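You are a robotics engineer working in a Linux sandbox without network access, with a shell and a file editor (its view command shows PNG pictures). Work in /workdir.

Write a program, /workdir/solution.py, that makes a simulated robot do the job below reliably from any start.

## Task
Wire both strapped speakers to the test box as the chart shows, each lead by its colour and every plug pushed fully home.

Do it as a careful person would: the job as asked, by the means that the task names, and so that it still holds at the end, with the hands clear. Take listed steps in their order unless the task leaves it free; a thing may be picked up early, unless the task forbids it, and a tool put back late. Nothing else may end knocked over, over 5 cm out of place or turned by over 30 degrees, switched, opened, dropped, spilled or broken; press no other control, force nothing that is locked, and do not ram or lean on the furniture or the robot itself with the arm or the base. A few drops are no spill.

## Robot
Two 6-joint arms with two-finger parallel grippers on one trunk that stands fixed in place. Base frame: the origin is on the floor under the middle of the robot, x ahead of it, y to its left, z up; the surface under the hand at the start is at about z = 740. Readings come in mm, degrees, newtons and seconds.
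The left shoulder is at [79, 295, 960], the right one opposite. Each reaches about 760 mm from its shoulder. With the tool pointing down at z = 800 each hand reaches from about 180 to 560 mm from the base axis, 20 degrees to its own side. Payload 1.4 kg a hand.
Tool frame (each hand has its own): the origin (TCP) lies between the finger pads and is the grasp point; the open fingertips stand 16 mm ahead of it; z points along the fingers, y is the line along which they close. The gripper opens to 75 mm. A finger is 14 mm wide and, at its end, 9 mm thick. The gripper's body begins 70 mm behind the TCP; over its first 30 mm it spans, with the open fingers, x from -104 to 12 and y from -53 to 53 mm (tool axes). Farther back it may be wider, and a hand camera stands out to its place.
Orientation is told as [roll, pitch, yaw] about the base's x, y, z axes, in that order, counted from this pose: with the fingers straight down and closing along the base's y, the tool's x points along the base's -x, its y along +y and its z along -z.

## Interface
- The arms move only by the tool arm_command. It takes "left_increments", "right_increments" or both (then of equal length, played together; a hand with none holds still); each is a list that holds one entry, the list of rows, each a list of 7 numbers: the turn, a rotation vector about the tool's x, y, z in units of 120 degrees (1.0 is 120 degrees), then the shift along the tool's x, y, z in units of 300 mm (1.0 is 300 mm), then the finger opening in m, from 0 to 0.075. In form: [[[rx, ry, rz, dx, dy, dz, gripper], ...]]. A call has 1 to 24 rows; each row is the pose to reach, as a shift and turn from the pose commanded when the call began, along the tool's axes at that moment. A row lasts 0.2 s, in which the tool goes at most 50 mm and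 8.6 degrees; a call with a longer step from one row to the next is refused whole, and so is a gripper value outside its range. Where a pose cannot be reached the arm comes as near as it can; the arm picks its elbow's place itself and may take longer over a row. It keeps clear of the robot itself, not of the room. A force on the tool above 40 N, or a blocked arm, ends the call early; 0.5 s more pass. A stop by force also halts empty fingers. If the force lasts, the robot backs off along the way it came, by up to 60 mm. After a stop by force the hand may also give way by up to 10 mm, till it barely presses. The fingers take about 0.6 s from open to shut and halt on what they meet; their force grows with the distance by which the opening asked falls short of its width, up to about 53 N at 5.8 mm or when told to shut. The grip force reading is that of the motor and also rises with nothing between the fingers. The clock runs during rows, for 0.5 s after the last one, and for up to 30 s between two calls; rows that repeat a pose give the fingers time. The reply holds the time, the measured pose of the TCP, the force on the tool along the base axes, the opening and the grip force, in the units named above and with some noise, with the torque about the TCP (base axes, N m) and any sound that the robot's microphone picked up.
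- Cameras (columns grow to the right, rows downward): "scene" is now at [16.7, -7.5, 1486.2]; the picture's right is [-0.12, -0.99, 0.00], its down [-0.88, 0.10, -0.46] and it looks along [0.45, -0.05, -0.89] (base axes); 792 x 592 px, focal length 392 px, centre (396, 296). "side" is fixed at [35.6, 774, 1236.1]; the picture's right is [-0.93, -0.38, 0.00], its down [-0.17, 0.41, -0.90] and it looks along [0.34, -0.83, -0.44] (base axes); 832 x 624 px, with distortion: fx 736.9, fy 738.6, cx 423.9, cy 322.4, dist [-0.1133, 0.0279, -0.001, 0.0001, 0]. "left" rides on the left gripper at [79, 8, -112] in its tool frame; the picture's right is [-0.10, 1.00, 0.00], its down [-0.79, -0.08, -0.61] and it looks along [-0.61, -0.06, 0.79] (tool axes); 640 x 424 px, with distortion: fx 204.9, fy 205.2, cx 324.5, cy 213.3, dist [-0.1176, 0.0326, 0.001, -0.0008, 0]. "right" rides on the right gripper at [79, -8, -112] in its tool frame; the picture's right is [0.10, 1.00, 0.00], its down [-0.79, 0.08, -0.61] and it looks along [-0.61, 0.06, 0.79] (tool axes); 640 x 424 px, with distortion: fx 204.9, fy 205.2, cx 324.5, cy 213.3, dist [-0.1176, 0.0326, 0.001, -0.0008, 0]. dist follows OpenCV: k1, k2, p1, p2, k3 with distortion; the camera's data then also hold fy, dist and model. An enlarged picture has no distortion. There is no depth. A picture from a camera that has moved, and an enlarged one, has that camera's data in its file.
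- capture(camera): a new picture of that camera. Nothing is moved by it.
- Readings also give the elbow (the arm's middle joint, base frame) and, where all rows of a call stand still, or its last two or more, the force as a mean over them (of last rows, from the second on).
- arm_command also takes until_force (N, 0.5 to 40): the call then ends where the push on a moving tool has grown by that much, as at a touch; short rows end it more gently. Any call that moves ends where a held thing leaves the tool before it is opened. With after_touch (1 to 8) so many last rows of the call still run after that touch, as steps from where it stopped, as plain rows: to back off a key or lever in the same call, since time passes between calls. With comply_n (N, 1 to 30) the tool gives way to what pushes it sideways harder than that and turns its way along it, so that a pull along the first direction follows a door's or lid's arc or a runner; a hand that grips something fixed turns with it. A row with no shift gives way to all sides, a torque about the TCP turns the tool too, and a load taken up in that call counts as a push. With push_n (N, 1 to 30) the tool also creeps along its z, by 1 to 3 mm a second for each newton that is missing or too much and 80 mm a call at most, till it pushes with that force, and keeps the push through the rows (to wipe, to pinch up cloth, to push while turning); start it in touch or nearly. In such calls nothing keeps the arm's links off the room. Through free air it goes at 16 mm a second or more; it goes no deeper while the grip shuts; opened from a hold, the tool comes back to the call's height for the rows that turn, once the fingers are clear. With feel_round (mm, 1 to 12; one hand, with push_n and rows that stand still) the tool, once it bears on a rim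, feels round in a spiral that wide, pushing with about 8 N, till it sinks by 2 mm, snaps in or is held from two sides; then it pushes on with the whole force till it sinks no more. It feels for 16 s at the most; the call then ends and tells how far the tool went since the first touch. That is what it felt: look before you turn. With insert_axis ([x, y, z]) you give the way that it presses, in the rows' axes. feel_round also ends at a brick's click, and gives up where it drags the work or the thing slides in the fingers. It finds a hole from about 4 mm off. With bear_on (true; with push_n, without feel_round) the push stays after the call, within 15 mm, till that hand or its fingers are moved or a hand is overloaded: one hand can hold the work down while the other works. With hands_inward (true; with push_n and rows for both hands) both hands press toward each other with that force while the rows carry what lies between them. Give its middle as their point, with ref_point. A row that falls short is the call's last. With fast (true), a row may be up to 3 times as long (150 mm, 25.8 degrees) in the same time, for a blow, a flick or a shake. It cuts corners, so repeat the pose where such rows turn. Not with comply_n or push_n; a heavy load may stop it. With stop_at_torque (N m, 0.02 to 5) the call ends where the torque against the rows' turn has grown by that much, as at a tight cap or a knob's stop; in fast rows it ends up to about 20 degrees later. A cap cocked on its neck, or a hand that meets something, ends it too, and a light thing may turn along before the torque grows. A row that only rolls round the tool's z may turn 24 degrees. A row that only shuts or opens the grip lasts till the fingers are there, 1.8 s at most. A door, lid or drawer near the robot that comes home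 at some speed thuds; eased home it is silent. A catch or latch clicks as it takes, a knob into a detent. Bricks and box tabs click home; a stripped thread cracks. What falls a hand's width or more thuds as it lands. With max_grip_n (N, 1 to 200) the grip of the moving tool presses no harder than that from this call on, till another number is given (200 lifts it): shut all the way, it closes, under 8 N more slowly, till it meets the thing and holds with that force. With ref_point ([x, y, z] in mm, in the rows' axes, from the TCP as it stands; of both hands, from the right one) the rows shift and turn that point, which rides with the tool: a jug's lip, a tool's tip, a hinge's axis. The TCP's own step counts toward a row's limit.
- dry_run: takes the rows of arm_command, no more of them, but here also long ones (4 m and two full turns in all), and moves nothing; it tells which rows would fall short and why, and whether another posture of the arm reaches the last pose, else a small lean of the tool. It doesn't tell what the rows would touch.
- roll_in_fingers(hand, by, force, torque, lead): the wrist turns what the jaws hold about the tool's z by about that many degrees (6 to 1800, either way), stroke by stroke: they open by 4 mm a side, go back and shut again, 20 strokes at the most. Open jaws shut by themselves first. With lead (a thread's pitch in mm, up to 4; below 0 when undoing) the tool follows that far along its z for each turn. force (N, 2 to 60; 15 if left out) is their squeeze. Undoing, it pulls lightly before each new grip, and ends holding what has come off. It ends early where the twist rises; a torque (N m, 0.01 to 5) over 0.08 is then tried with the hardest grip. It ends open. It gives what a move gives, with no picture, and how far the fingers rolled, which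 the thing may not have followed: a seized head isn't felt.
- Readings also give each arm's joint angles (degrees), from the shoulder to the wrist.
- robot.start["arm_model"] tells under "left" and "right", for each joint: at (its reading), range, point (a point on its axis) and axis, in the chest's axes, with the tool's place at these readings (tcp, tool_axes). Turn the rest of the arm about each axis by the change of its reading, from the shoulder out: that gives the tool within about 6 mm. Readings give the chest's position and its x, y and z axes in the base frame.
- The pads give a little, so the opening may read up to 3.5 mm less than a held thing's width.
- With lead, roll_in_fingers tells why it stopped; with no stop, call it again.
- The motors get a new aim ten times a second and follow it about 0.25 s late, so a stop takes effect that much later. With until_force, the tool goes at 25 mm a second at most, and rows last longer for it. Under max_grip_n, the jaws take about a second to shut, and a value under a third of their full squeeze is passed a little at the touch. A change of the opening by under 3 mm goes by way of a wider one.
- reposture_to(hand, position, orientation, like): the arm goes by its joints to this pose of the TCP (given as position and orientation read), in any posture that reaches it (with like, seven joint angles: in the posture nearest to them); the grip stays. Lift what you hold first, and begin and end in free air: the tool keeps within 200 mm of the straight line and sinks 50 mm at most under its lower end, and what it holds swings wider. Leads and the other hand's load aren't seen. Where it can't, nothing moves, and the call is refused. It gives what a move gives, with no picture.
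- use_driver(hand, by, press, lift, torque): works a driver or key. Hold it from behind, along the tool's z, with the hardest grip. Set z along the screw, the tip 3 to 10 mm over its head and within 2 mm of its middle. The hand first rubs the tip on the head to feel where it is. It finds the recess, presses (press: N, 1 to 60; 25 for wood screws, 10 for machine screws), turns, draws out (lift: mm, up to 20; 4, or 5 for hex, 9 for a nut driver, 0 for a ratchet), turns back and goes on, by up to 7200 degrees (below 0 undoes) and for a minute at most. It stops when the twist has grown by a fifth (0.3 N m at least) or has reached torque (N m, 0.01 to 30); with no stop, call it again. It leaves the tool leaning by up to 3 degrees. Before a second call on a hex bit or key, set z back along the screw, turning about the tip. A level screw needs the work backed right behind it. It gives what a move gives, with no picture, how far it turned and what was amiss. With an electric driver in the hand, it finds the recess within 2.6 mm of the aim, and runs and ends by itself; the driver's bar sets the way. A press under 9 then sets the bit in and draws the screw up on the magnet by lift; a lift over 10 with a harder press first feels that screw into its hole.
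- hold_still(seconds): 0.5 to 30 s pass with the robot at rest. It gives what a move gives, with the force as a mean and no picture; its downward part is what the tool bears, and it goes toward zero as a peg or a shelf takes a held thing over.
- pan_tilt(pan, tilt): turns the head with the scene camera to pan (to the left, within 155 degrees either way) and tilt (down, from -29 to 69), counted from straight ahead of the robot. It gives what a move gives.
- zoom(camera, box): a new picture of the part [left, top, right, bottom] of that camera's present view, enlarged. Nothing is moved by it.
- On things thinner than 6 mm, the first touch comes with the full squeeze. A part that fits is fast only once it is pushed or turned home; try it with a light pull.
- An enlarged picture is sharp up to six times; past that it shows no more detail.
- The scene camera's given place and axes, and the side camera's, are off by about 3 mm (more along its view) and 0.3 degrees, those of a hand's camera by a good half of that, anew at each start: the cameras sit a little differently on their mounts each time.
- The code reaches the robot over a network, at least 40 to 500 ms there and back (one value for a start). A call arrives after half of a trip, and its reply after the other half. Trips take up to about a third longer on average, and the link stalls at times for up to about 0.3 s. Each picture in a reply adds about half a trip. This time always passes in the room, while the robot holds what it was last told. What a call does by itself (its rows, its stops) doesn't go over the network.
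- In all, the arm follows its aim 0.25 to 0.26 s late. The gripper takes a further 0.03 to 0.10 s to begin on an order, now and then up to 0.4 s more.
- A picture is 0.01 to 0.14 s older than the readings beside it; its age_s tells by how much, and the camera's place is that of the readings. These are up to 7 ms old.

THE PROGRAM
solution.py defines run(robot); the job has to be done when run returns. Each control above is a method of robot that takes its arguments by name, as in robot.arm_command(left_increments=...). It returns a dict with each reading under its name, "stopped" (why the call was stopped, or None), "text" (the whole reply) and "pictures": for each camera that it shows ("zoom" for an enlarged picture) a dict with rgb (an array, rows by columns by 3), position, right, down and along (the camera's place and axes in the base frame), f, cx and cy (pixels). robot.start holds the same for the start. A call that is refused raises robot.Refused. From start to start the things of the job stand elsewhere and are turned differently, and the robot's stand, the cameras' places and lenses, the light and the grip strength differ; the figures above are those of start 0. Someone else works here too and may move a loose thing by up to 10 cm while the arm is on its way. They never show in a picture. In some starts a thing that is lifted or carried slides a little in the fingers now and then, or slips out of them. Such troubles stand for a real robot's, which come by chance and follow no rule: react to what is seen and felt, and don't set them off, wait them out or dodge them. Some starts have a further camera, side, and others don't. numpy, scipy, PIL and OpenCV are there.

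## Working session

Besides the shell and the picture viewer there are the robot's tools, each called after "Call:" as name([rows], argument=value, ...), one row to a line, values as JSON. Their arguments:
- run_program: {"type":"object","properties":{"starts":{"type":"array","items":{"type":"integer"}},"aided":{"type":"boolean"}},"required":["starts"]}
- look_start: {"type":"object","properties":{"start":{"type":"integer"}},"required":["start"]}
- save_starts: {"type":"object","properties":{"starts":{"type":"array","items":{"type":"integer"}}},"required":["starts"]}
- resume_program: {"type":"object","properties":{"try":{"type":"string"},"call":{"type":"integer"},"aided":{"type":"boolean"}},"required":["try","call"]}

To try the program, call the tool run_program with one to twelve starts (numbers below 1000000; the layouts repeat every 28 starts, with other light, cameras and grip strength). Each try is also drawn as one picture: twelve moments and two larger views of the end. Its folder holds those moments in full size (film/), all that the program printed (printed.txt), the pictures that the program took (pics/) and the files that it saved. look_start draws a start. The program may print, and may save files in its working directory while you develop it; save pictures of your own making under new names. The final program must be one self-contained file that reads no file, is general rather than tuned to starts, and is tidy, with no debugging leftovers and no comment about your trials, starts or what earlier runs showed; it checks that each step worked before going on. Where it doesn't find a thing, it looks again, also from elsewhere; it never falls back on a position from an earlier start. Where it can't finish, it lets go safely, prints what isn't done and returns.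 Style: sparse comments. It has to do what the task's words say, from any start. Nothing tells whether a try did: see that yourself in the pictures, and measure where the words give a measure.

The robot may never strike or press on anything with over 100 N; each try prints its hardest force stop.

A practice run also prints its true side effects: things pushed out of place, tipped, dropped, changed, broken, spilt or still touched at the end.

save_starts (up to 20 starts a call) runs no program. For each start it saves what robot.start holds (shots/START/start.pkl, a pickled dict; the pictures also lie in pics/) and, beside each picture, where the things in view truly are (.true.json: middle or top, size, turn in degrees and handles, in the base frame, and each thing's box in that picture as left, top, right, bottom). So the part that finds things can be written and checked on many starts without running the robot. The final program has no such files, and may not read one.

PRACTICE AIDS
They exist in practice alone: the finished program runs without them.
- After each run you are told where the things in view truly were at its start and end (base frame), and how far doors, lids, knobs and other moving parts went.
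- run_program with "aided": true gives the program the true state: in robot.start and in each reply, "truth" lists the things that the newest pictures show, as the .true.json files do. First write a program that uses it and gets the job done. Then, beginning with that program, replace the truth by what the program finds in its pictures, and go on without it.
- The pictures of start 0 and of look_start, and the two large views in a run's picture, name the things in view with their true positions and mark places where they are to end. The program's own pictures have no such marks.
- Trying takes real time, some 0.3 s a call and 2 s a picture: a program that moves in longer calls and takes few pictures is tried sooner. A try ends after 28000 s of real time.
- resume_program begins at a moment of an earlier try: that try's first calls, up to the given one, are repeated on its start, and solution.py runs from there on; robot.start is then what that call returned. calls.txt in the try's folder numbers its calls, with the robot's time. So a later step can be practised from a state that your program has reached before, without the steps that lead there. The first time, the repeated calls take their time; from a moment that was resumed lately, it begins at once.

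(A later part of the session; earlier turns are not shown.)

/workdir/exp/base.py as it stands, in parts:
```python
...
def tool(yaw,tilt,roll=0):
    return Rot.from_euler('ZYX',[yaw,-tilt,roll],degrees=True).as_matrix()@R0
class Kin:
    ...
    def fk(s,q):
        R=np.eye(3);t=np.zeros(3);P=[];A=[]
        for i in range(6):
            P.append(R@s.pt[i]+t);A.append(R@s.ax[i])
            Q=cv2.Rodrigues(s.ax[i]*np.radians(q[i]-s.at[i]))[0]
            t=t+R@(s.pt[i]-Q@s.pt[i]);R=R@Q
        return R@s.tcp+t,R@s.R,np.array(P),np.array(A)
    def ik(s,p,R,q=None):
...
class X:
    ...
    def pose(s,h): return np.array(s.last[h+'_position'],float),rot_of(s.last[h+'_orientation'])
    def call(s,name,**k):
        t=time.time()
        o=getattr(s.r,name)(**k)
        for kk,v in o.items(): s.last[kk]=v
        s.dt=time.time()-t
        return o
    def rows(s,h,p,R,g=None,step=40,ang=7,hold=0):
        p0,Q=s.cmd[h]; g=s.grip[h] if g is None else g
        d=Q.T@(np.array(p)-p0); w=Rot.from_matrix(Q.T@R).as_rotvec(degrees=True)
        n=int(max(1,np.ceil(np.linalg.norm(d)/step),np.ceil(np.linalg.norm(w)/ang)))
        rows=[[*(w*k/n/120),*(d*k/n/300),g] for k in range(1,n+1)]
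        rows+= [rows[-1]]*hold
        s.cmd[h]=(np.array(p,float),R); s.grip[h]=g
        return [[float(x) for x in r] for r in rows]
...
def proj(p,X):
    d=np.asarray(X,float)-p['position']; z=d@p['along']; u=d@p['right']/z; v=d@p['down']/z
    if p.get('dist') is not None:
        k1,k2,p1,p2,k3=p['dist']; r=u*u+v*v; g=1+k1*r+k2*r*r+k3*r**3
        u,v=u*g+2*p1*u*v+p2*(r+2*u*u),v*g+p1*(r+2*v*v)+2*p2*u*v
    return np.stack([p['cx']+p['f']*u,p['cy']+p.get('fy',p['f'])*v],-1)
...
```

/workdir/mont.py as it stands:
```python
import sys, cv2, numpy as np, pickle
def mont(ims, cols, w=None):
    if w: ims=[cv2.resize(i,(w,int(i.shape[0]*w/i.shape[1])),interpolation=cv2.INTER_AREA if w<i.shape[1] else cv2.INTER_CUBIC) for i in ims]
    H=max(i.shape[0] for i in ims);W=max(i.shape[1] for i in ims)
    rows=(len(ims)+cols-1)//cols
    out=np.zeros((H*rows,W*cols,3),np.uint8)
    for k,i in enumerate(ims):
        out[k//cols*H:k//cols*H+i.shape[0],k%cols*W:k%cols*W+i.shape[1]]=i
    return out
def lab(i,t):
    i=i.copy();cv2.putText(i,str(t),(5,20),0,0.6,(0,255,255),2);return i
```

Call:
run_program(starts=[1,3,4,5,7,8,13,17,19,21,23,26], aided=true)

```text
start 1: the program ran to its end; ended at 7 s after 9 calls; force stops 0; side effects: none; picture: runs/004_start1/film.png
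truly, at the start (base frame, mm): green audio lead middle [337.0, -103.0, 744.0]; green audio plug middle [222.0, 20.0, 747.0], turned 117.0 degrees; green audio plug middle [259.0, 44.0, 747.0], turned 165.0 degrees; blue audio lead middle [260.0, 239.0, 743.0]; blue audio plug middle [344.0, 87.0, 747.0], turned 128.0 degrees; blue audio plug middle [379.0, 113.0, 747.0], turned -35.0 degrees; red power lead middle [297.0, 270.0, 743.0]; red power plug middle [242.0, 99.0, 747.0], turned -101.0 degrees; red power plug middle [289.0, 109.0, 747.0], turned -93.0 degrees; yellow power lead middle [281.0, -196.0, 743.0]; yellow power plug middle [278.0, -25.0, 747.0], turned 89.0 degrees; yellow power plug middle [321.0, -29.0, 747.0], turned 132.0 degrees
truly, at the end (base frame, mm): green audio lead middle [337.0, -103.0, 744.0]; green audio plug middle [222.0, 20.0, 747.0], turned 117.0 degrees; green audio plug middle [259.0, 44.0, 747.0], turned 165.0 degrees; blue audio lead middle [260.0, 239.0, 743.0]; blue audio plug middle [344.0, 87.0, 747.0], turned 128.0 degrees; blue audio plug middle [379.0, 113.0, 747.0], turned -35.0 degrees; red power lead middle [297.0, 270.0, 743.0]; red power plug middle [242.0, 99.0, 747.0], turned -101.0 degrees; red power plug middle [289.0, 109.0, 747.0], turned -93.0 degrees; yellow power lead middle [281.0, -196.0, 743.0]; yellow power plug middle [278.0, -25.0, 747.0], turned 89.0 degrees; yellow power plug middle [321.0, -29.0, 747.0], turned 132.0 degrees
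pic s (592, 792, 3) 382.1 396.0 296.0 1.4s
pic all (592, 792, 3) 657.9 396.0 262.4 0.8s
pic d0 (592, 792, 3) 2044.9 957.9 574.3 1.0s
pic d1 (592, 792, 3) 2044.9 396.0 574.3 1.0s
pic d2 (592, 792, 3) 2044.9 -165.9 571.6 0.7s
pic c (592, 792, 3) 1351.1 396.0 792.8 0.9s

start 3: the program ran to its end; ended at 6 s after 9 calls; force stops 0; side effects: none; picture: runs/004_start3/film.png
truly, at the start (base frame, mm): green audio lead middle [287.0, -249.0, 744.0]; green audio plug middle [226.0, -85.0, 747.0], turned 163.0 degrees; green audio plug middle [270.0, -78.0, 747.0], turned -135.0 degrees; blue audio lead middle [362.0, 235.0, 743.0]; blue audio plug middle [342.0, 77.0, 747.0], turned -69.0 degrees; blue audio plug middle [382.0, 60.0, 747.0], turned 87.0 degrees; red power lead middle [238.0, 328.0, 743.0]; red power plug middle [182.0, 166.0, 747.0], turned 39.0 degrees; red power plug middle [225.0, 157.0, 747.0], turned 38.0 degrees; yellow power lead middle [308.0, -278.0, 744.0]; yellow power plug middle [342.0, -111.0, 747.0], turned -179.0 degrees; yellow power plug middle [382.0, -124.0, 747.0], turned 128.0 degrees
truly, at the end (base frame, mm): green audio lead middle [287.0, -249.0, 744.0]; green audio plug middle [226.0, -85.0, 747.0], turned 163.0 degrees; green audio plug middle [270.0, -78.0, 747.0], turned -135.0 degrees; blue audio lead middle [362.0, 235.0, 743.0]; blue audio plug middle [342.0, 77.0, 747.0], turned -69.0 degrees; blue audio plug middle [382.0, 60.0, 747.0], turned 87.0 degrees; red power lead middle [238.0, 328.0, 743.0]; red power plug middle [182.0, 166.0, 747.0], turned 39.0 degrees; red power plug middle [225.0, 157.0, 747.0], turned 38.0 degrees; yellow power lead middle [308.0, -278.0, 744.0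]; yellow power plug middle [342.0, -111.0, 747.0], turned -179.0 degrees; yellow power plug middle [382.0, -124.0, 747.0], turned 128.0 degrees
pic s (592, 792, 3) 352.2 396.0 296.0 1.6s
pic all (592, 792, 3) 656.4 396.9 260.6 1.1s
pic d0 (592, 792, 3) 2036.2 959.6 564.8 1.3s
pic d1 (592, 792, 3) 2036.2 398.9 564.8 0.8s
pic d2 (592, 792, 3) 2036.2 -156.1 564.8 0.8s
pic c (592, 792, 3) 1354.2 399.8 788.1 0.7s

start 4: the program ran to its end; ended at 8 s after 9 calls; force stops 0; side effects: none; picture: runs/004_start4/film.png
truly, at the start (base frame, mm): green audio lead middle [480.0, -307.0, 743.0]; green audio plug middle [437.0, -139.0, 747.0], turned 93.0 degrees; green audio plug middle [481.0, -134.0, 747.0], turned -21.0 degrees; blue audio lead middle [510.0, 309.0, 743.0]; blue audio plug middle [476.0, 141.0, 747.0], turned 102.0 degrees; blue audio plug middle [511.0, 133.0, 747.0], turned 85.0 degrees; red power lead middle [431.0, 216.0, 744.0]; red power plug middle [321.0, 81.0, 747.0], turned 61.0 degrees; red power plug middle [360.0, 63.0, 747.0], turned 148.0 degrees; yellow power lead middle [405.0, -139.0, 744.0]; yellow power plug middle [445.0, 26.0, 747.0], turned 65.0 degrees; yellow power plug middle [485.0, 9.0, 747.0], turned 83.0 degrees
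truly, at the end (base frame, mm): green audio lead middle [480.0, -307.0, 743.0]; green audio plug middle [437.0, -139.0, 747.0], turned 93.0 degrees; green audio plug middle [481.0, -134.0, 747.0], turned -21.0 degrees; blue audio lead middle [510.0, 309.0, 743.0]; blue audio plug middle [476.0, 141.0, 747.0], turned 102.0 degrees; blue audio plug middle [511.0, 133.0, 747.0], turned 85.0 degrees; red power lead middle [431.0, 216.0, 744.0]; red power plug middle [321.0, 81.0, 747.0], turned 61.0 degrees; red power plug middle [360.0, 63.0, 747.0], turned 148.0 degrees; yellow power lead middle [405.0, -139.0, 744.0]; yellow power plug middle [445.0, 26.0, 747.0], turned 65.0 degrees; yellow power plug middle [485.0, 9.0, 747.0], turned 83.0 degrees; radio module middle [25.0, 730.0, 760.0], turned 0.0 degrees
pic s (592, 792, 3) 340.6 396.0 296.0 1.3s
pic all (592, 792, 3) 656.4 397.0 263.2 1.0s
pic d0 (592, 792, 3) 2043.7 960.0 572.0 1.0s
pic d1 (592, 792, 3) 2028.3 399.0 569.9 0.7s
pic d2 (592, 792, 3) 2043.7 -162.0 572.0 0.8s
pic c (592, 792, 3) 1355.6 398.0 793.5 0.9s

start 5: the program ran to its end; ended at 6 s after 9 calls; force stops 0; side effects: none; picture: runs/004_start5/film.png
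truly, at the start (base frame, mm): green audio lead middle [227.0, -285.0, 697.0]; green audio plug middle [303.0, -148.0, 747.0], turned -128.0 degrees; green audio plug middle [336.0, -177.0, 747.0], turned -130.0 degrees; blue audio lead middle [446.0, 149.0, 743.0]; blue audio plug middle [401.0, -5.0, 747.0], turned -78.0 degrees; blue audio plug middle [439.0, -27.0, 747.0], turned 79.0 degrees; red power lead middle [242.0, 99.0, 725.0]; red power plug middle [292.0, -62.0, 747.0], turned -74.0 degrees; red power plug middle [332.0, -43.0, 747.0], turned -145.0 degrees; yellow power lead middle [414.0, -320.0, 743.0]; yellow power plug middle [413.0, -148.0, 747.0], turned 97.0 degrees; yellow power plug middle [457.0, -154.0, 747.0], turned 128.0 degrees
truly, at the end (base frame, mm): green audio lead middle [227.0, -285.0, 697.0]; green audio plug middle [303.0, -148.0, 747.0], turned -128.0 degrees; green audio plug middle [336.0, -177.0, 747.0], turned -130.0 degrees; blue audio lead middle [446.0, 149.0, 743.0]; blue audio plug middle [401.0, -5.0, 747.0], turned -78.0 degrees; blue audio plug middle [439.0, -27.0, 747.0], turned 79.0 degrees; red power lead middle [242.0, 99.0, 725.0]; red power plug middle [292.0, -62.0, 747.0], turned -74.0 degrees; red power plug middle [332.0, -43.0, 747.0], turned -145.0 degrees; yellow power lead middle [414.0, -320.0, 743.0]; yellow power plug middle [413.0, -148.0, 747.0], turned 97.0 degrees; yellow power plug middle [457.0, -154.0, 747.0], turned 128.0 degrees; radio module middle [25.0, 630.0, 760.0], turned 0.0 degrees; main board middle [-70.0, 630.0, 757.0], turned 0.0 degrees
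pic s (592, 792, 3) 382.7 396.0 296.0 1.3s
pic all (592, 792, 3) 657.6 396.9 261.6 0.9s
pic d0 (592, 792, 3) 2034.5 956.8 572.4 0.9s
pic d1 (592, 792, 3) 2034.5 398.7 569.7 0.7s
pic d2 (592, 792, 3) 2034.5 -159.5 569.7 0.8s
pic c (592, 792, 3) 1353.3 396.0 792.8 0.7s

start 7: the program ran to its end; ended at 8 s after 9 calls; force stops 0; side effects: none; picture: runs/004_start7/film.png
truly, at the start (base frame, mm): green audio lead middle [226.0, -333.0, 743.0]; green audio plug middle [211.0, -159.0, 747.0], turned -91.0 degrees; green audio plug middle [255.0, -162.0, 747.0], turned -91.0 degrees; blue audio lead middle [416.0, 146.0, 777.0]; blue audio plug middle [336.0, 11.0, 747.0], turned 109.0 degrees; blue audio plug middle [373.0, -14.0, 747.0], turned 72.0 degrees; red power lead middle [286.0, 188.0, 743.0]; red power plug middle [191.0, 45.0, 747.0], turned 24.0 degrees; red power plug middle [231.0, 26.0, 747.0], turned 23.0 degrees; yellow power lead middle [229.0, -217.0, 743.0]; yellow power plug middle [253.0, -47.0, 747.0], turned 0.0 degrees; yellow power plug middle [296.0, -58.0, 747.0], turned 40.0 degrees
truly, at the end (base frame, mm): green audio lead middle [226.0, -333.0, 743.0]; green audio plug middle [211.0, -159.0, 747.0], turned -91.0 degrees; green audio plug middle [255.0, -162.0, 747.0], turned -91.0 degrees; blue audio lead middle [416.0, 146.0, 777.0]; blue audio plug middle [336.0, 11.0, 747.0], turned 109.0 degrees; blue audio plug middle [373.0, -14.0, 747.0], turned 72.0 degrees; red power lead middle [286.0, 188.0, 743.0]; red power plug middle [191.0, 45.0, 747.0], turned 24.0 degrees; red power plug middle [231.0, 26.0, 747.0], turned 23.0 degrees; yellow power lead middle [229.0, -217.0, 743.0]; yellow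 power plug middle [253.0, -47.0, 747.0], turned 0.0 degrees; yellow power plug middle [296.0, -58.0, 747.0], turned 40.0 degrees
pic s (592, 792, 3) 385.7 396.0 296.0 1.7s
pic all (592, 792, 3) 657.0 396.9 261.9 1.2s
pic d0 (592, 792, 3) 2036.6 955.7 567.9 1.1s
pic d1 (592, 792, 3) 2036.6 401.3 567.9 0.8s
pic d2 (592, 792, 3) 2036.6 -158.4 567.9 1.0s
pic c (592, 792, 3) 1351.7 399.5 790.1 0.8s

start 8: the program ran to its end; ended at 11 s after 9 calls; force stops 0; side effects: none; picture: runs/004_start8/film.png
truly, at the start (base frame, mm): green audio lead middle [346.0, -304.0, 743.0]; green audio plug middle [271.0, -147.0, 747.0], turned -92.0 degrees; green audio plug middle [313.0, -134.0, 747.0], turned 132.0 degrees; blue audio lead middle [343.0, 282.0, 744.0]; blue audio plug middle [441.0, 135.0, 747.0], turned -51.0 degrees; blue audio plug middle [473.0, 174.0, 747.0], turned -49.0 degrees; red power lead middle [383.0, 268.0, 743.0]; red power plug middle [342.0, 101.0, 747.0], turned 120.0 degrees; red power plug middle [383.0, 98.0, 747.0], turned -58.0 degrees; yellow power lead middle [298.0, -339.0, 744.0]; yellow power plug middle [369.0, -184.0, 747.0], turned -119.0 degrees; yellow power plug middle [406.0, -206.0, 747.0], turned -121.0 degrees
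truly, at the end (base frame, mm): green audio lead middle [346.0, -304.0, 743.0]; green audio plug middle [271.0, -147.0, 747.0], turned -92.0 degrees; green audio plug middle [313.0, -134.0, 747.0], turned 132.0 degrees; blue audio lead middle [343.0, 282.0, 744.0]; blue audio plug middle [441.0, 135.0, 747.0], turned -51.0 degrees; blue audio plug middle [473.0, 174.0, 747.0], turned -49.0 degrees; red power lead middle [383.0, 268.0, 743.0]; red power plug middle [342.0, 101.0, 747.0], turned 120.0 degrees; red power plug middle [383.0, 98.0, 747.0], turned -58.0 degrees; yellow power lead middle [298.0, -339.0, 744.0]; yellow power plug middle [369.0, -184.0, 747.0], turned -119.0 degrees; yellow power plug middle [406.0, -206.0, 747.0], turned -121.0 degrees; radio module middle [-25.0, 630.0, 760.0], turned 0.0 degrees
pic s (592, 792, 3) 327.1 396.0 296.0 1.2s
pic all (592, 792, 3) 657.6 398.0 261.8 1.3s
pic d0 (592, 792, 3) 2040.0 960.4 573.5 1.3s
pic d1 (592, 792, 3) 2024.1 402.2 571.3 1.1s
pic d2 (592, 792, 3) 2024.1 -154.7 571.3 1.4s
pic c (592, 792, 3) 1349.4 400.1 793.1 1.5s

start 13: the program ran to its end; ended at 7 s after 9 calls; force stops 0; side effects: none; picture: runs/004_start13/film.png
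truly, at the start (base frame, mm): green audio lead middle [339.0, -278.0, 743.0]; green audio plug middle [291.0, -111.0, 747.0], turned -56.0 degrees; green audio plug middle [335.0, -104.0, 747.0], turned -47.0 degrees; blue audio lead middle [391.0, 220.0, 743.0]; blue audio plug middle [340.0, 58.0, 747.0], turned 77.0 degrees; blue audio plug middle [383.0, 47.0, 747.0], turned 72.0 degrees; red power lead middle [280.0, 325.0, 743.0]; red power plug middle [233.0, 160.0, 747.0], turned 42.0 degrees; red power plug middle [276.0, 153.0, 747.0], turned 41.0 degrees; yellow power lead middle [274.0, -180.0, 743.0]; yellow power plug middle [268.0, -10.0, 747.0], turned 85.0 degrees; yellow power plug middle [311.0, -15.0, 747.0], turned 79.0 degrees
truly, at the end (base frame, mm): green audio lead middle [339.0, -278.0, 743.0]; green audio plug middle [291.0, -111.0, 747.0], turned -56.0 degrees; green audio plug middle [335.0, -104.0, 747.0], turned -47.0 degrees; blue audio lead middle [391.0, 220.0, 743.0]; blue audio plug middle [340.0, 58.0, 747.0], turned 77.0 degrees; blue audio plug middle [383.0, 47.0, 747.0], turned 72.0 degrees; red power lead middle [280.0, 325.0, 743.0]; red power plug middle [233.0, 160.0, 747.0], turned 42.0 degrees; red power plug middle [276.0, 153.0, 747.0], turned 41.0 degrees; yellow power lead middle [274.0, -180.0, 743.0]; yellow power plug middle [268.0, -10.0, 747.0], turned 85.0 degrees; yellow power plug middle [311.0, -15.0, 747.0], turned 79.0 degrees
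pic s (592, 792, 3) 407.5 396.0 296.0 1.2s
pic all (592, 792, 3) 657.4 396.8 262.1 0.8s
pic d0 (592, 792, 3) 2029.9 956.4 570.0 0.9s
pic d1 (592, 792, 3) 2029.9 398.5 570.0 0.7s
pic d2 (592, 792, 3) 2029.9 -159.4 570.0 0.7s
pic c (592, 792, 3) 1350.5 397.7 791.4 0.8s

start 17: the program ran to its end; ended at 10 s after 9 calls; force stops 0; side effects: none; picture: runs/004_start17/film.png
truly, at the start (base frame, mm): green audio lead middle [187.0, -297.0, 743.0]; green audio plug middle [209.0, -118.0, 747.0], turned 76.0 degrees; green audio plug middle [235.0, -140.0, 747.0], turned 66.0 degrees; blue audio lead middle [407.0, 376.0, 743.0]; blue audio plug middle [365.0, 207.0, 747.0], turned -64.0 degrees; blue audio plug middle [408.0, 202.0, 747.0], turned -67.0 degrees; red power lead middle [179.0, 170.0, 741.0]; red power plug middle [261.0, 20.0, 747.0], turned -162.0 degrees; red power plug middle [297.0, 46.0, 747.0], turned -154.0 degrees; yellow power lead middle [294.0, -167.0, 743.0]; yellow power plug middle [360.0, -14.0, 747.0], turned 158.0 degrees; yellow power plug middle [402.0, -29.0, 747.0], turned 83.0 degrees; wiring chart middle [695.0, 72.0, 873.0], turned -89.0 degrees
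truly, at the end (base frame, mm): green audio lead middle [187.0, -297.0, 743.0]; green audio plug middle [209.0, -118.0, 747.0], turned 76.0 degrees; green audio plug middle [235.0, -140.0, 747.0], turned 66.0 degrees; blue audio lead middle [407.0, 376.0, 743.0]; blue audio plug middle [365.0, 207.0, 747.0], turned -64.0 degrees; blue audio plug middle [408.0, 202.0, 747.0], turned -67.0 degrees; red power lead middle [179.0, 170.0, 741.0]; red power plug middle [261.0, 20.0, 747.0], turned -162.0 degrees; red power plug middle [297.0, 46.0, 747.0], turned -154.0 degrees; yellow power lead middle [294.0, -167.0, 743.0]; yellow power plug middle [360.0, -14.0, 747.0], turned 158.0 degrees; yellow power plug middle [402.0, -29.0, 747.0], turned 83.0 degrees
pic s (592, 792, 3) 349.7 396.0 296.0 1.2s
pic all (592, 792, 3) 657.8 396.9 262.1 1.4s
pic d0 (592, 792, 3) 2036.4 955.1 569.7 1.5s
pic d1 (592, 792, 3) 2036.4 396.0 569.7 1.4s
pic d2 (592, 792, 3) 2036.4 -163.1 569.7 1.1s
pic c (592, 792, 3) 1351.0 397.9 790.5 1.1s

start 19: the program ran to its end; ended at 8 s after 9 calls; force stops 0; side effects: none; picture: runs/004_start19/film.png
truly, at the start (base frame, mm): green audio lead middle [192.0, -355.0, 723.0]; green audio plug middle [261.0, -199.0, 747.0], turned -115.0 degrees; green audio plug middle [298.0, -224.0, 747.0], turned -56.0 degrees; blue audio lead middle [458.0, 118.0, 743.0]; blue audio plug middle [418.0, -45.0, 747.0], turned 72.0 degrees; blue audio plug middle [460.0, -58.0, 747.0], turned 70.0 degrees; red power lead middle [367.0, 103.0, 743.0]; red power plug middle [312.0, -59.0, 747.0], turned 39.0 degrees; red power plug middle [355.0, -68.0, 747.0], turned 38.0 degrees; yellow power lead middle [467.0, -426.0, 743.0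]; yellow power plug middle [416.0, -262.0, 747.0], turned 114.0 degrees; yellow power plug middle [459.0, -254.0, 747.0], turned 145.0 degrees
truly, at the end (base frame, mm): green audio lead middle [192.0, -355.0, 723.0]; green audio plug middle [261.0, -199.0, 747.0], turned -115.0 degrees; green audio plug middle [298.0, -224.0, 747.0], turned -56.0 degrees; blue audio lead middle [458.0, 118.0, 743.0]; blue audio plug middle [418.0, -45.0, 747.0], turned 72.0 degrees; blue audio plug middle [460.0, -58.0, 747.0], turned 70.0 degrees; red power lead middle [367.0, 103.0, 743.0]; red power plug middle [312.0, -59.0, 747.0], turned 39.0 degrees; red power plug middle [355.0, -68.0, 747.0], turned 38.0 degrees; yellow power lead middle [467.0, -426.0, 743.0]; yellow power plug middle [416.0, -262.0, 747.0], turned 114.0 degrees; yellow power plug middle [459.0, -254.0, 747.0], turned 145.0 degrees; radio module middle [-25.0, 580.0, 760.0], turned 0.0 degrees
pic s (592, 792, 3) 333.9 396.0 296.0 1.6s
pic all (592, 792, 3) 657.8 396.0 262.5 0.9s
pic d0 (592, 792, 3) 2034.2 956.5 570.2 0.8s
pic d1 (592, 792, 3) 2034.2 396.0 570.2 0.8s
pic d2 (592, 792, 3) 2034.2 -158.4 570.2 0.9s
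pic c (592, 792, 3) 1349.2 396.0 791.0 0.8s

start 21: the program ran to its end; ended at 8 s after 9 calls; force stops 0; side effects: none; picture: runs/004_start21/film.png
truly, at the start (base frame, mm): green audio lead middle [414.0, -285.0, 743.0]; green audio plug middle [322.0, -138.0, 747.0], turned -31.0 degrees; green audio plug middle [363.0, -119.0, 747.0], turned -31.0 degrees; blue audio lead middle [455.0, 358.0, 743.0]; blue audio plug middle [416.0, 207.0, 747.0], turned -74.0 degrees; blue audio plug middle [452.0, 182.0, 747.0], turned 79.0 degrees; red power lead middle [363.0, 263.0, 743.0]; red power plug middle [389.0, 102.0, 747.0], turned 79.0 degrees; red power plug middle [433.0, 103.0, 747.0], turned 108.0 degrees; yellow power lead middle [506.0, -74.0, 743.0]; yellow power plug middle [471.0, 85.0, 747.0], turned 111.0 degrees; yellow power plug middle [513.0, 99.0, 747.0], turned 104.0 degrees
truly, at the end (base frame, mm): green audio lead middle [414.0, -285.0, 743.0]; green audio plug middle [322.0, -138.0, 747.0], turned -31.0 degrees; green audio plug middle [363.0, -119.0, 747.0], turned -31.0 degrees; blue audio lead middle [455.0, 358.0, 743.0]; blue audio plug middle [416.0, 207.0, 747.0], turned -74.0 degrees; blue audio plug middle [452.0, 182.0, 747.0], turned 79.0 degrees; red power lead middle [363.0, 263.0, 743.0]; red power plug middle [389.0, 102.0, 747.0], turned 79.0 degrees; red power plug middle [433.0, 103.0, 747.0], turned 108.0 degrees; yellow power lead middle [506.0, -74.0, 743.0]; yellow power plug middle [471.0, 85.0, 747.0], turned 111.0 degrees; yellow power plug middle [513.0, 99.0, 747.0], turned 104.0 degrees
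pic s (592, 792, 3) 369.1 396.0 296.0 1.1s
pic all (592, 792, 3) 656.9 396.9 261.3 1.1s
pic d0 (592, 792, 3) 2044.3 958.2 572.9 1.1s
pic d1 (592, 792, 3) 2030.1 396.0 568.2 0.9s
pic d2 (592, 792, 3) 2030.1 -159.5 565.5 0.8s
pic c (592, 792, 3) 1353.4 396.0 791.0 0.8s

start 23: the program ran to its end; ended at 9 s after 9 calls; force stops 0; side effects: none; picture: runs/004_start23/film.png
truly, at the start (base frame, mm): green audio lead middle [277.0, -234.0, 742.0]; green audio plug middle [321.0, -66.0, 747.0], turned -18.0 degrees; green audio plug middle [362.0, -82.0, 747.0], turned -25.0 degrees; blue audio lead middle [433.0, 273.0, 743.0]; blue audio plug middle [448.0, 100.0, 747.0], turned -45.0 degrees; blue audio plug middle [491.0, 109.0, 747.0], turned -48.0 degrees; red power lead middle [355.0, 437.0, 743.0]; red power plug middle [346.0, 266.0, 747.0], turned 55.0 degrees; red power plug middle [390.0, 269.0, 747.0], turned 54.0 degrees; yellow power lead middle [390.0, -174.0, 743.0]; yellow power plug middle [407.0, -3.0, 747.0], turned 91.0 degrees; yellow power plug middle [450.0, -13.0, 747.0], turned 121.0 degrees
truly, at the end (base frame, mm): green audio lead middle [277.0, -234.0, 742.0]; green audio plug middle [321.0, -66.0, 747.0], turned -18.0 degrees; green audio plug middle [362.0, -82.0, 747.0], turned -25.0 degrees; blue audio lead middle [433.0, 273.0, 743.0]; blue audio plug middle [448.0, 100.0, 747.0], turned -45.0 degrees; blue audio plug middle [491.0, 109.0, 747.0], turned -48.0 degrees; red power lead middle [355.0, 437.0, 743.0]; red power plug middle [346.0, 266.0, 747.0], turned 55.0 degrees; red power plug middle [390.0, 269.0, 747.0], turned 54.0 degrees; yellow power lead middle [390.0, -174.0, 743.0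]; yellow power plug middle [407.0, -3.0, 747.0], turned 91.0 degrees; yellow power plug middle [450.0, -13.0, 747.0], turned 121.0 degrees
pic s (592, 792, 3) 309.9 396.0 296.0 1.4s
pic all (592, 792, 3) 658.1 397.1 261.0 1.2s
pic d0 (592, 792, 3) 2045.6 957.0 573.2 1.2s
pic d1 (592, 792, 3) 2045.6 396.0 573.2 1.0s
pic d2 (592, 792, 3) 2045.6 -165.0 573.2 1.0s
pic c (592, 792, 3) 1348.8 396.0 789.9 0.9s

start 26: the program ran to its end; ended at 8 s after 9 calls; force stops 0; side effects: none; picture: runs/004_start26/film.png
truly, at the start (base frame, mm): green audio lead middle [382.0, -279.0, 743.0]; green audio plug middle [324.0, -116.0, 747.0], turned 101.0 degrees; green audio plug middle [354.0, -114.0, 747.0], turned -62.0 degrees; blue audio lead middle [397.0, 360.0, 743.0]; blue audio plug middle [456.0, 196.0, 747.0], turned -54.0 degrees; blue audio plug middle [495.0, 216.0, 747.0], turned 119.0 degrees; red power lead middle [344.0, 228.0, 743.0]; red power plug middle [307.0, 61.0, 747.0], turned -54.0 degrees; red power plug middle [351.0, 56.0, 747.0], turned 84.0 degrees; yellow power lead middle [442.0, -94.0, 743.0]; yellow power plug middle [467.0, 75.0, 747.0], turned -135.0 degrees; yellow power plug middle [509.0, 64.0, 747.0], turned 82.0 degrees
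truly, at the end (base frame, mm): green audio lead middle [382.0, -279.0, 743.0]; green audio plug middle [324.0, -116.0, 747.0], turned 101.0 degrees; green audio plug middle [354.0, -114.0, 747.0], turned -62.0 degrees; blue audio lead middle [397.0, 360.0, 743.0]; blue audio plug middle [456.0, 196.0, 747.0], turned -54.0 degrees; blue audio plug middle [495.0, 216.0, 747.0], turned 119.0 degrees; red power lead middle [344.0, 228.0, 743.0]; red power plug middle [307.0, 61.0, 747.0], turned -54.0 degrees; red power plug middle [351.0, 56.0, 747.0], turned 84.0 degrees; yellow power lead middle [442.0, -94.0, 743.0]; yellow power plug middle [467.0, 75.0, 747.0], turned -135.0 degrees; yellow power plug middle [509.0, 64.0, 747.0], turned 82.0 degrees; radio module middle [25.0, 730.0, 760.0], turned 0.0 degrees
pic s (592, 792, 3) 302.3 396.0 296.0 1.3s
pic all (592, 792, 3) 656.1 397.1 261.3 0.9s
pic d0 (592, 792, 3) 2046.7 961.2 573.5 1.0s
pic d1 (592, 792, 3) 2046.7 399.4 573.5 0.8s
pic d2 (592, 792, 3) 2046.7 -162.5 573.5 0.8s
pic c (592, 792, 3) 1352.9 398.2 792.7 0.9s
```

```bash
cd /workdir
python3 -c "
from mont import *
import glob
ims=[]
for f in sorted(glob.glob('runs/004_*/log.pkl')):
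    L=pickle.load(open(f,'rb'))
    ims.append(lab(L[1][3]['rgb'][60:500,:,::-1],f[9:16]))
cv2.imwrite('viz/a.png',mont(ims,3,660))
"
```

```text
(no output)
```

View /workdir/viz/a.png

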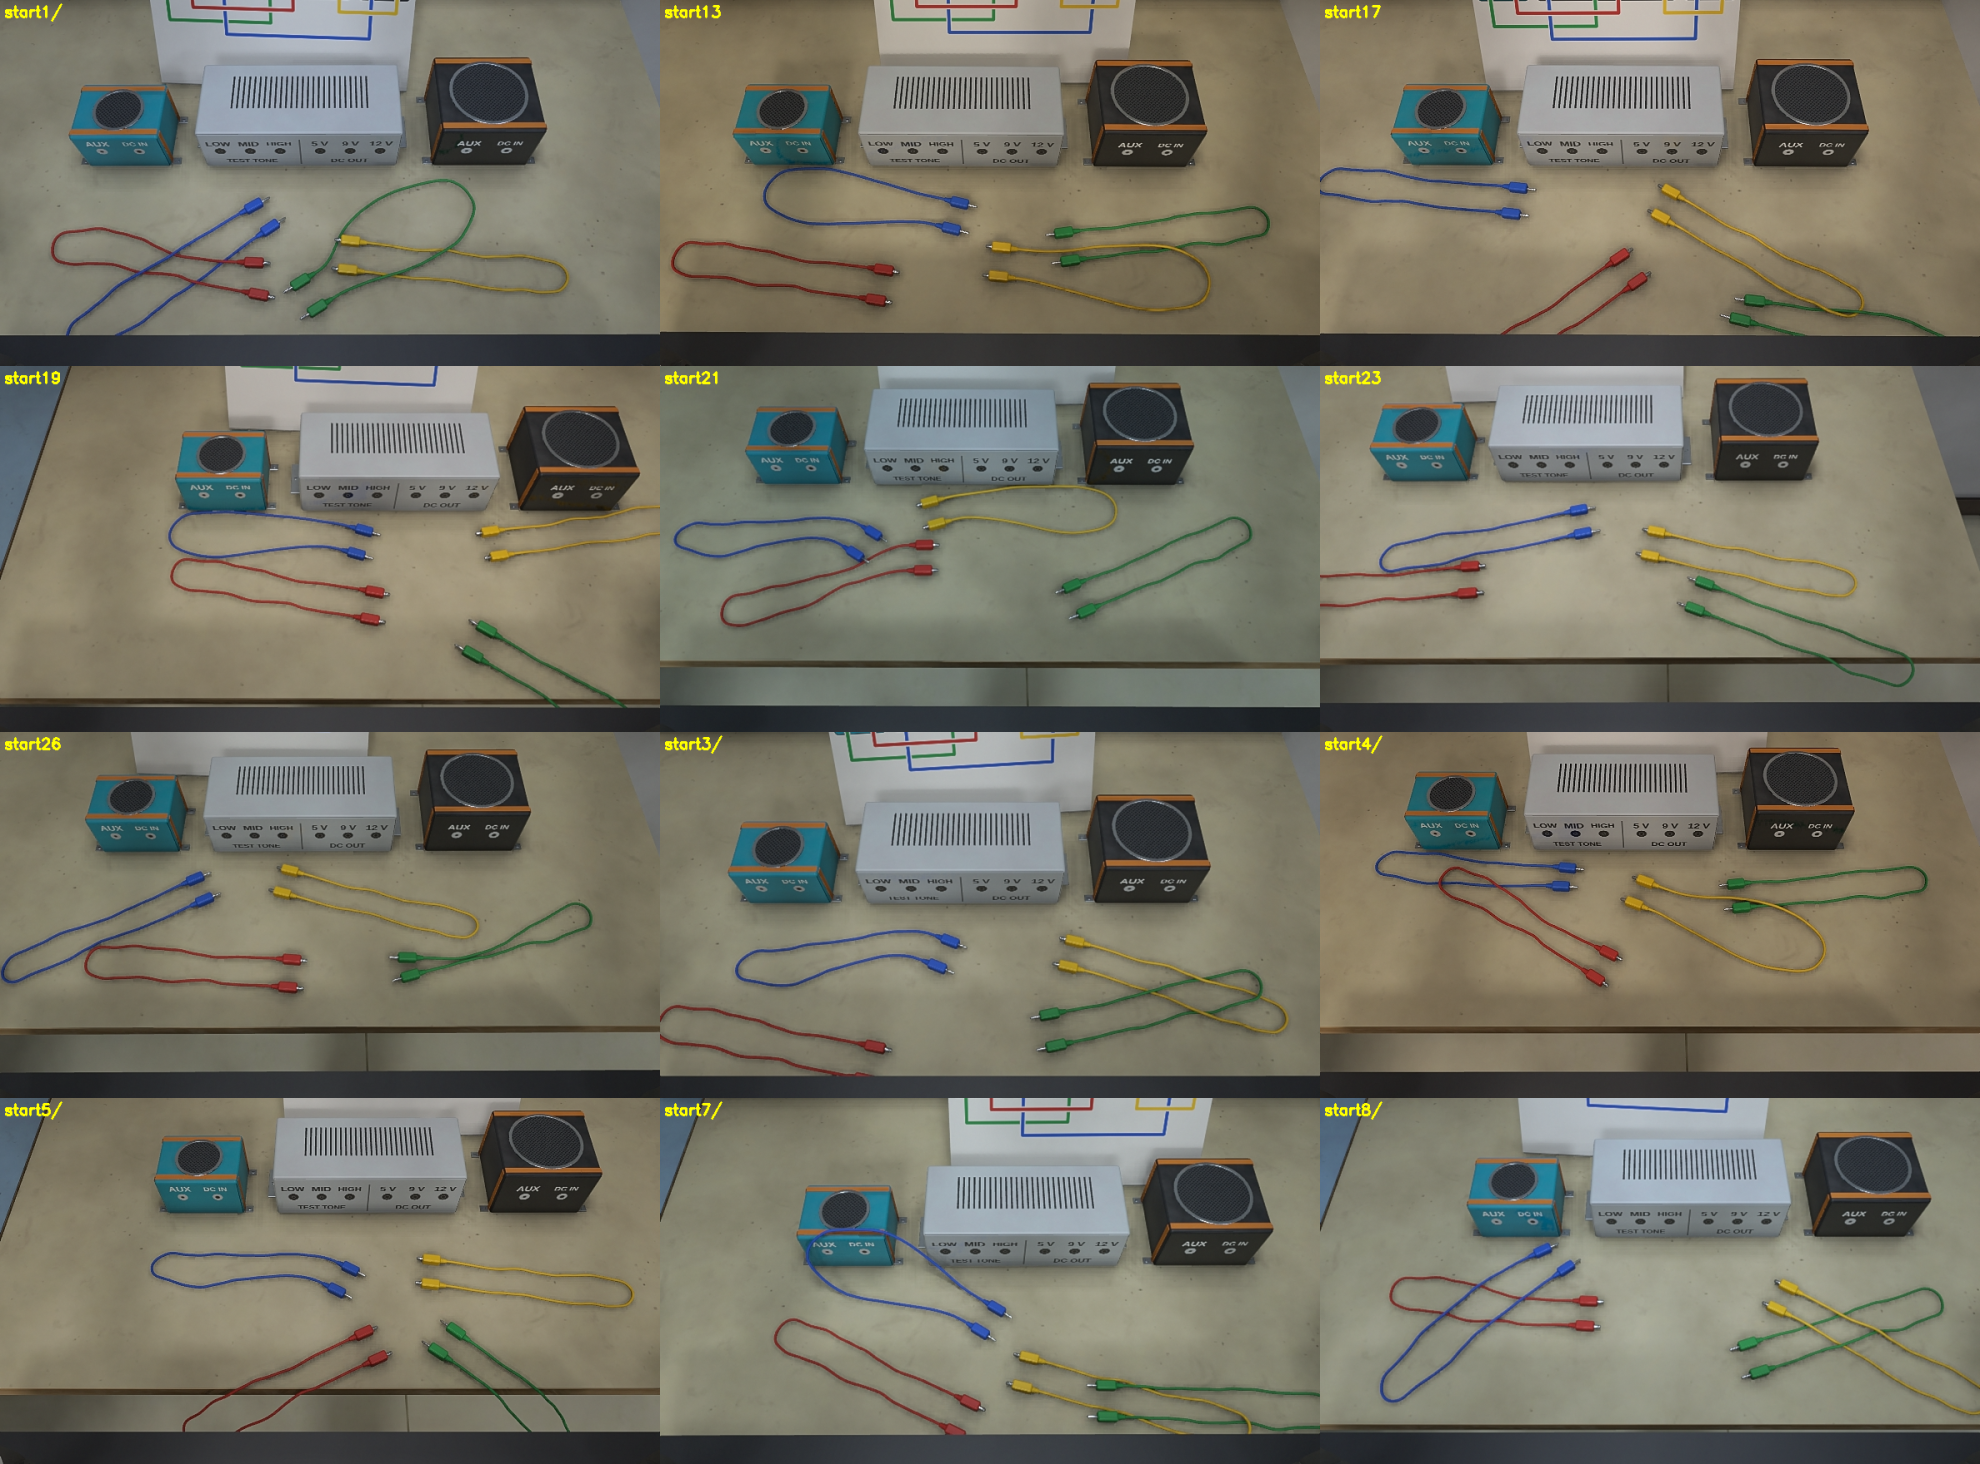

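```bash
cd /workdir; cat > t1.py <<'E'
import sys; sys.path.insert(0,'exp')
from base import *
from mont import *
import glob
def warp(p,O,U,V,nu,nv):
    g=np.stack(np.meshgrid(np.arange(nu),np.arange(nv)),-1).astype(float)
    Xs=np.array(O)+g[...,:1]*np.array(U)+g[...,1:]*np.array(V)
    m=proj(p,Xs).astype(np.float32)
    return cv2.remap(p['rgb'],m[...,0],m[...,1],cv2.INTER_CUBIC)
if __name__=='__main__':
  ims=[]
  for s in (1,13,21,5):
    L=pickle.load(open(f'runs/004_start{s}/log.pkl','rb'))
    row=[]
    W=[warp(L[i][3],[680,400,740],[0,-.4,0],[-.4,0,0],2000,550) for i in (2,3,4)]
    im=np.where(W[1].any(2,keepdims=True),W[1],np.maximum(W[0],W[2]))[:,:,::-1].copy()
    for xx in range(460,680,20):
        r=int((680-xx)/.4); cv2.line(im,(0,r),(2000,r),(255,0,255),1); cv2.putText(im,str(xx),(0,r),0,.5,(255,255,255),1)
    ims.append(im[150:])
  cv2.imwrite('viz/a.png',mont(ims,1))
E
python3 t1.py
```

```text
(no output)
```

View /workdir/viz/a.png

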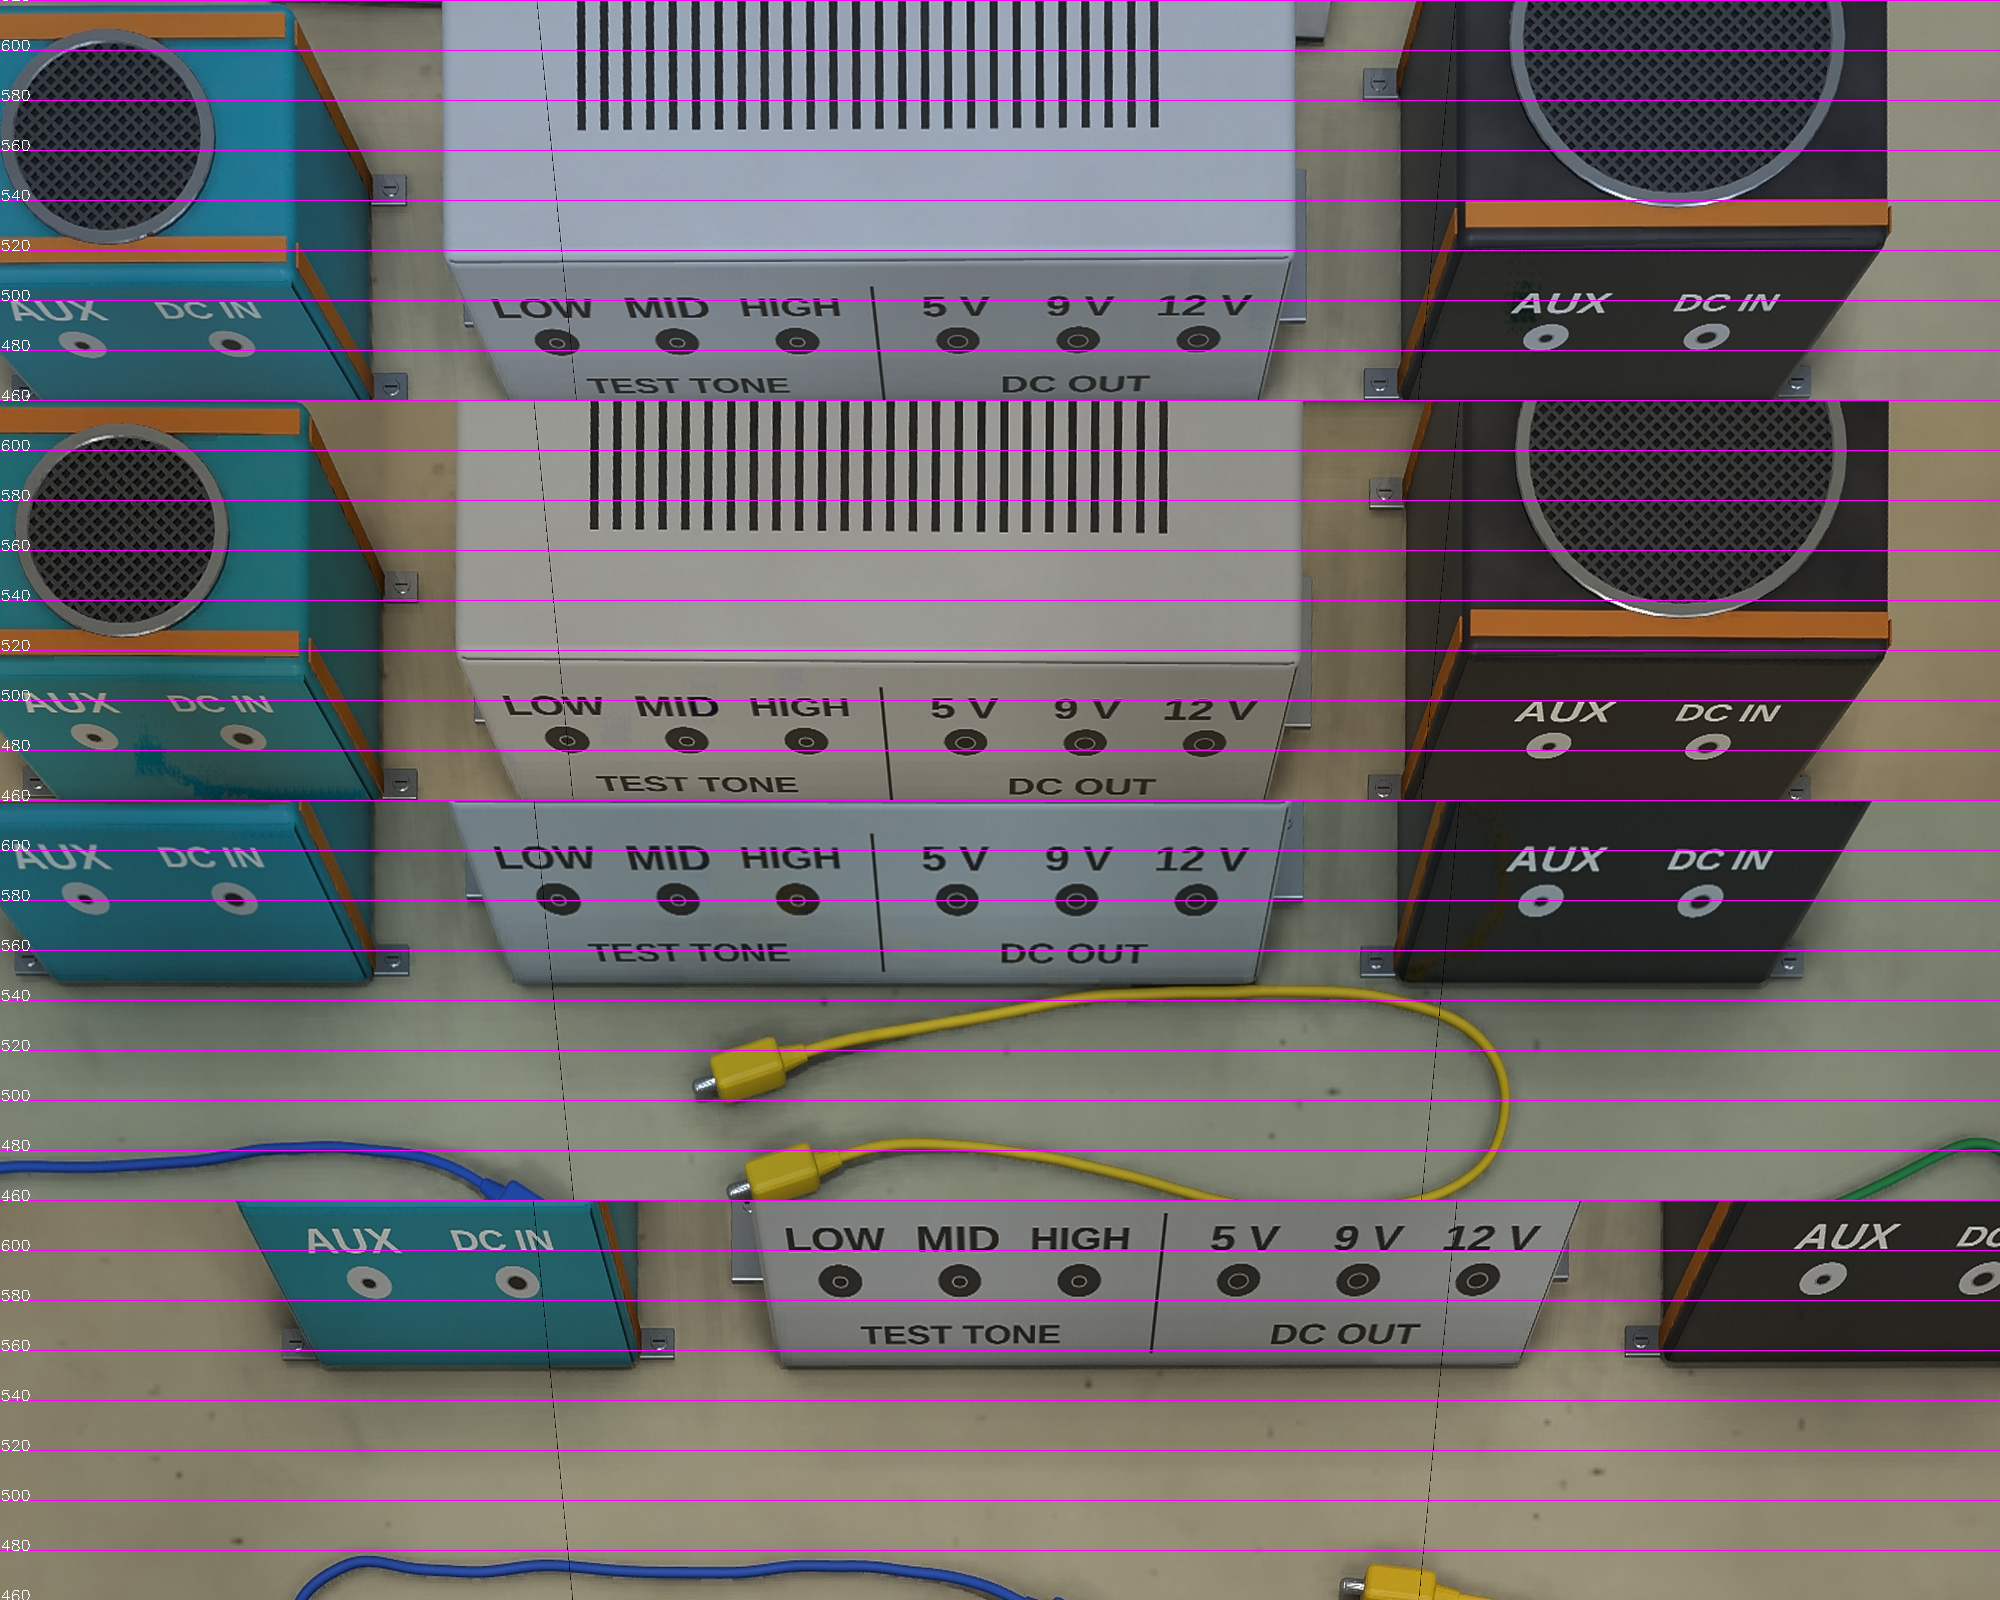

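```bash
cd /workdir
cat > exp/e3.py <<'E'
def run(robot):
    x=X(robot)
    h='left'
    K=Kin(robot.start['arm_model'][h],np.array(robot.start['chest position']))
    def rep(tag,P,R):
        p,Q=x.pose(h); q=np.array(x.last[h+'_joint angles'])[[0,1,3,4,5,6]]
        qm=K.ik(p,Q,q)[0]; qc=K.ik(*x.cmd[h],q)[0]
        print(tag,'t',x.last['time_s'],'e',np.round(p-P,1),'re',np.round(Rot.from_matrix(Q@R.T).as_rotvec(degrees=True),1),'dq',np.round(qc-qm,2),'F',x.last[h+'_ft_force'])
    def go(p,R,**k):
        x.call('arm_command',**{h+'_increments':[x.rows(h,p,R,**k)]})
    x.call('arm_command',right_increments=[x.rows('right',[250,-450,1020],tool(0,0))[:24]])
    R=tool(0,35)
    for P in ([440,60,850],[480,0,880]):
        P=np.array(P,float)
        go(P,R); rep('first',P,R)
        for i in range(2):
            x.call('hold_still',seconds=2); rep('hold',P,R)
        for i in range(5):
            p,Q=x.pose(h); c,C=x.cmd[h]
            go(c+P-p,R@Q.T@C); rep('it',P,R)
    # small steps
    for d in ([0,0,-2],[0,0,2],[0,2,0],[0,-2,0],[2,0,0],[-2,0,0]):
        for i in range(5):
            c,C=x.cmd[h]; go(c+d,C); rep(str(d),P,R)
    # decaying joint dither
    for P in ([440,60,850],[480,0,880],[400,200,820]):
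        P=np.array(P,float)
        go(P,R); rep('first',P,R)
        q=K.ik(P,R,np.array(x.last[h+'_joint angles'])[[0,1,3,4,5,6]])[0]
        p0,Q0,_,_=K.fk(q); rows=[]
        for k,a in enumerate([1,1,-.8,-.8,.6,.6,-.4,-.4,.25,.25,-.12,-.12,0]):
            p,Q,_,_=K.fk(q+a*np.array([1,1,1,1.5,1.5,1.5]))
            rows.append([*map(float,Rot.from_matrix(Q0.T@Q).as_rotvec(degrees=True)/120),*map(float,Q0.T@(p-p0)/300),.075])
        x.call('arm_command',left_increments=[rows]); rep('dither',P,R)
E
cat exp/base.py exp/e3.py > solution.py
```

```text
(no output)
```

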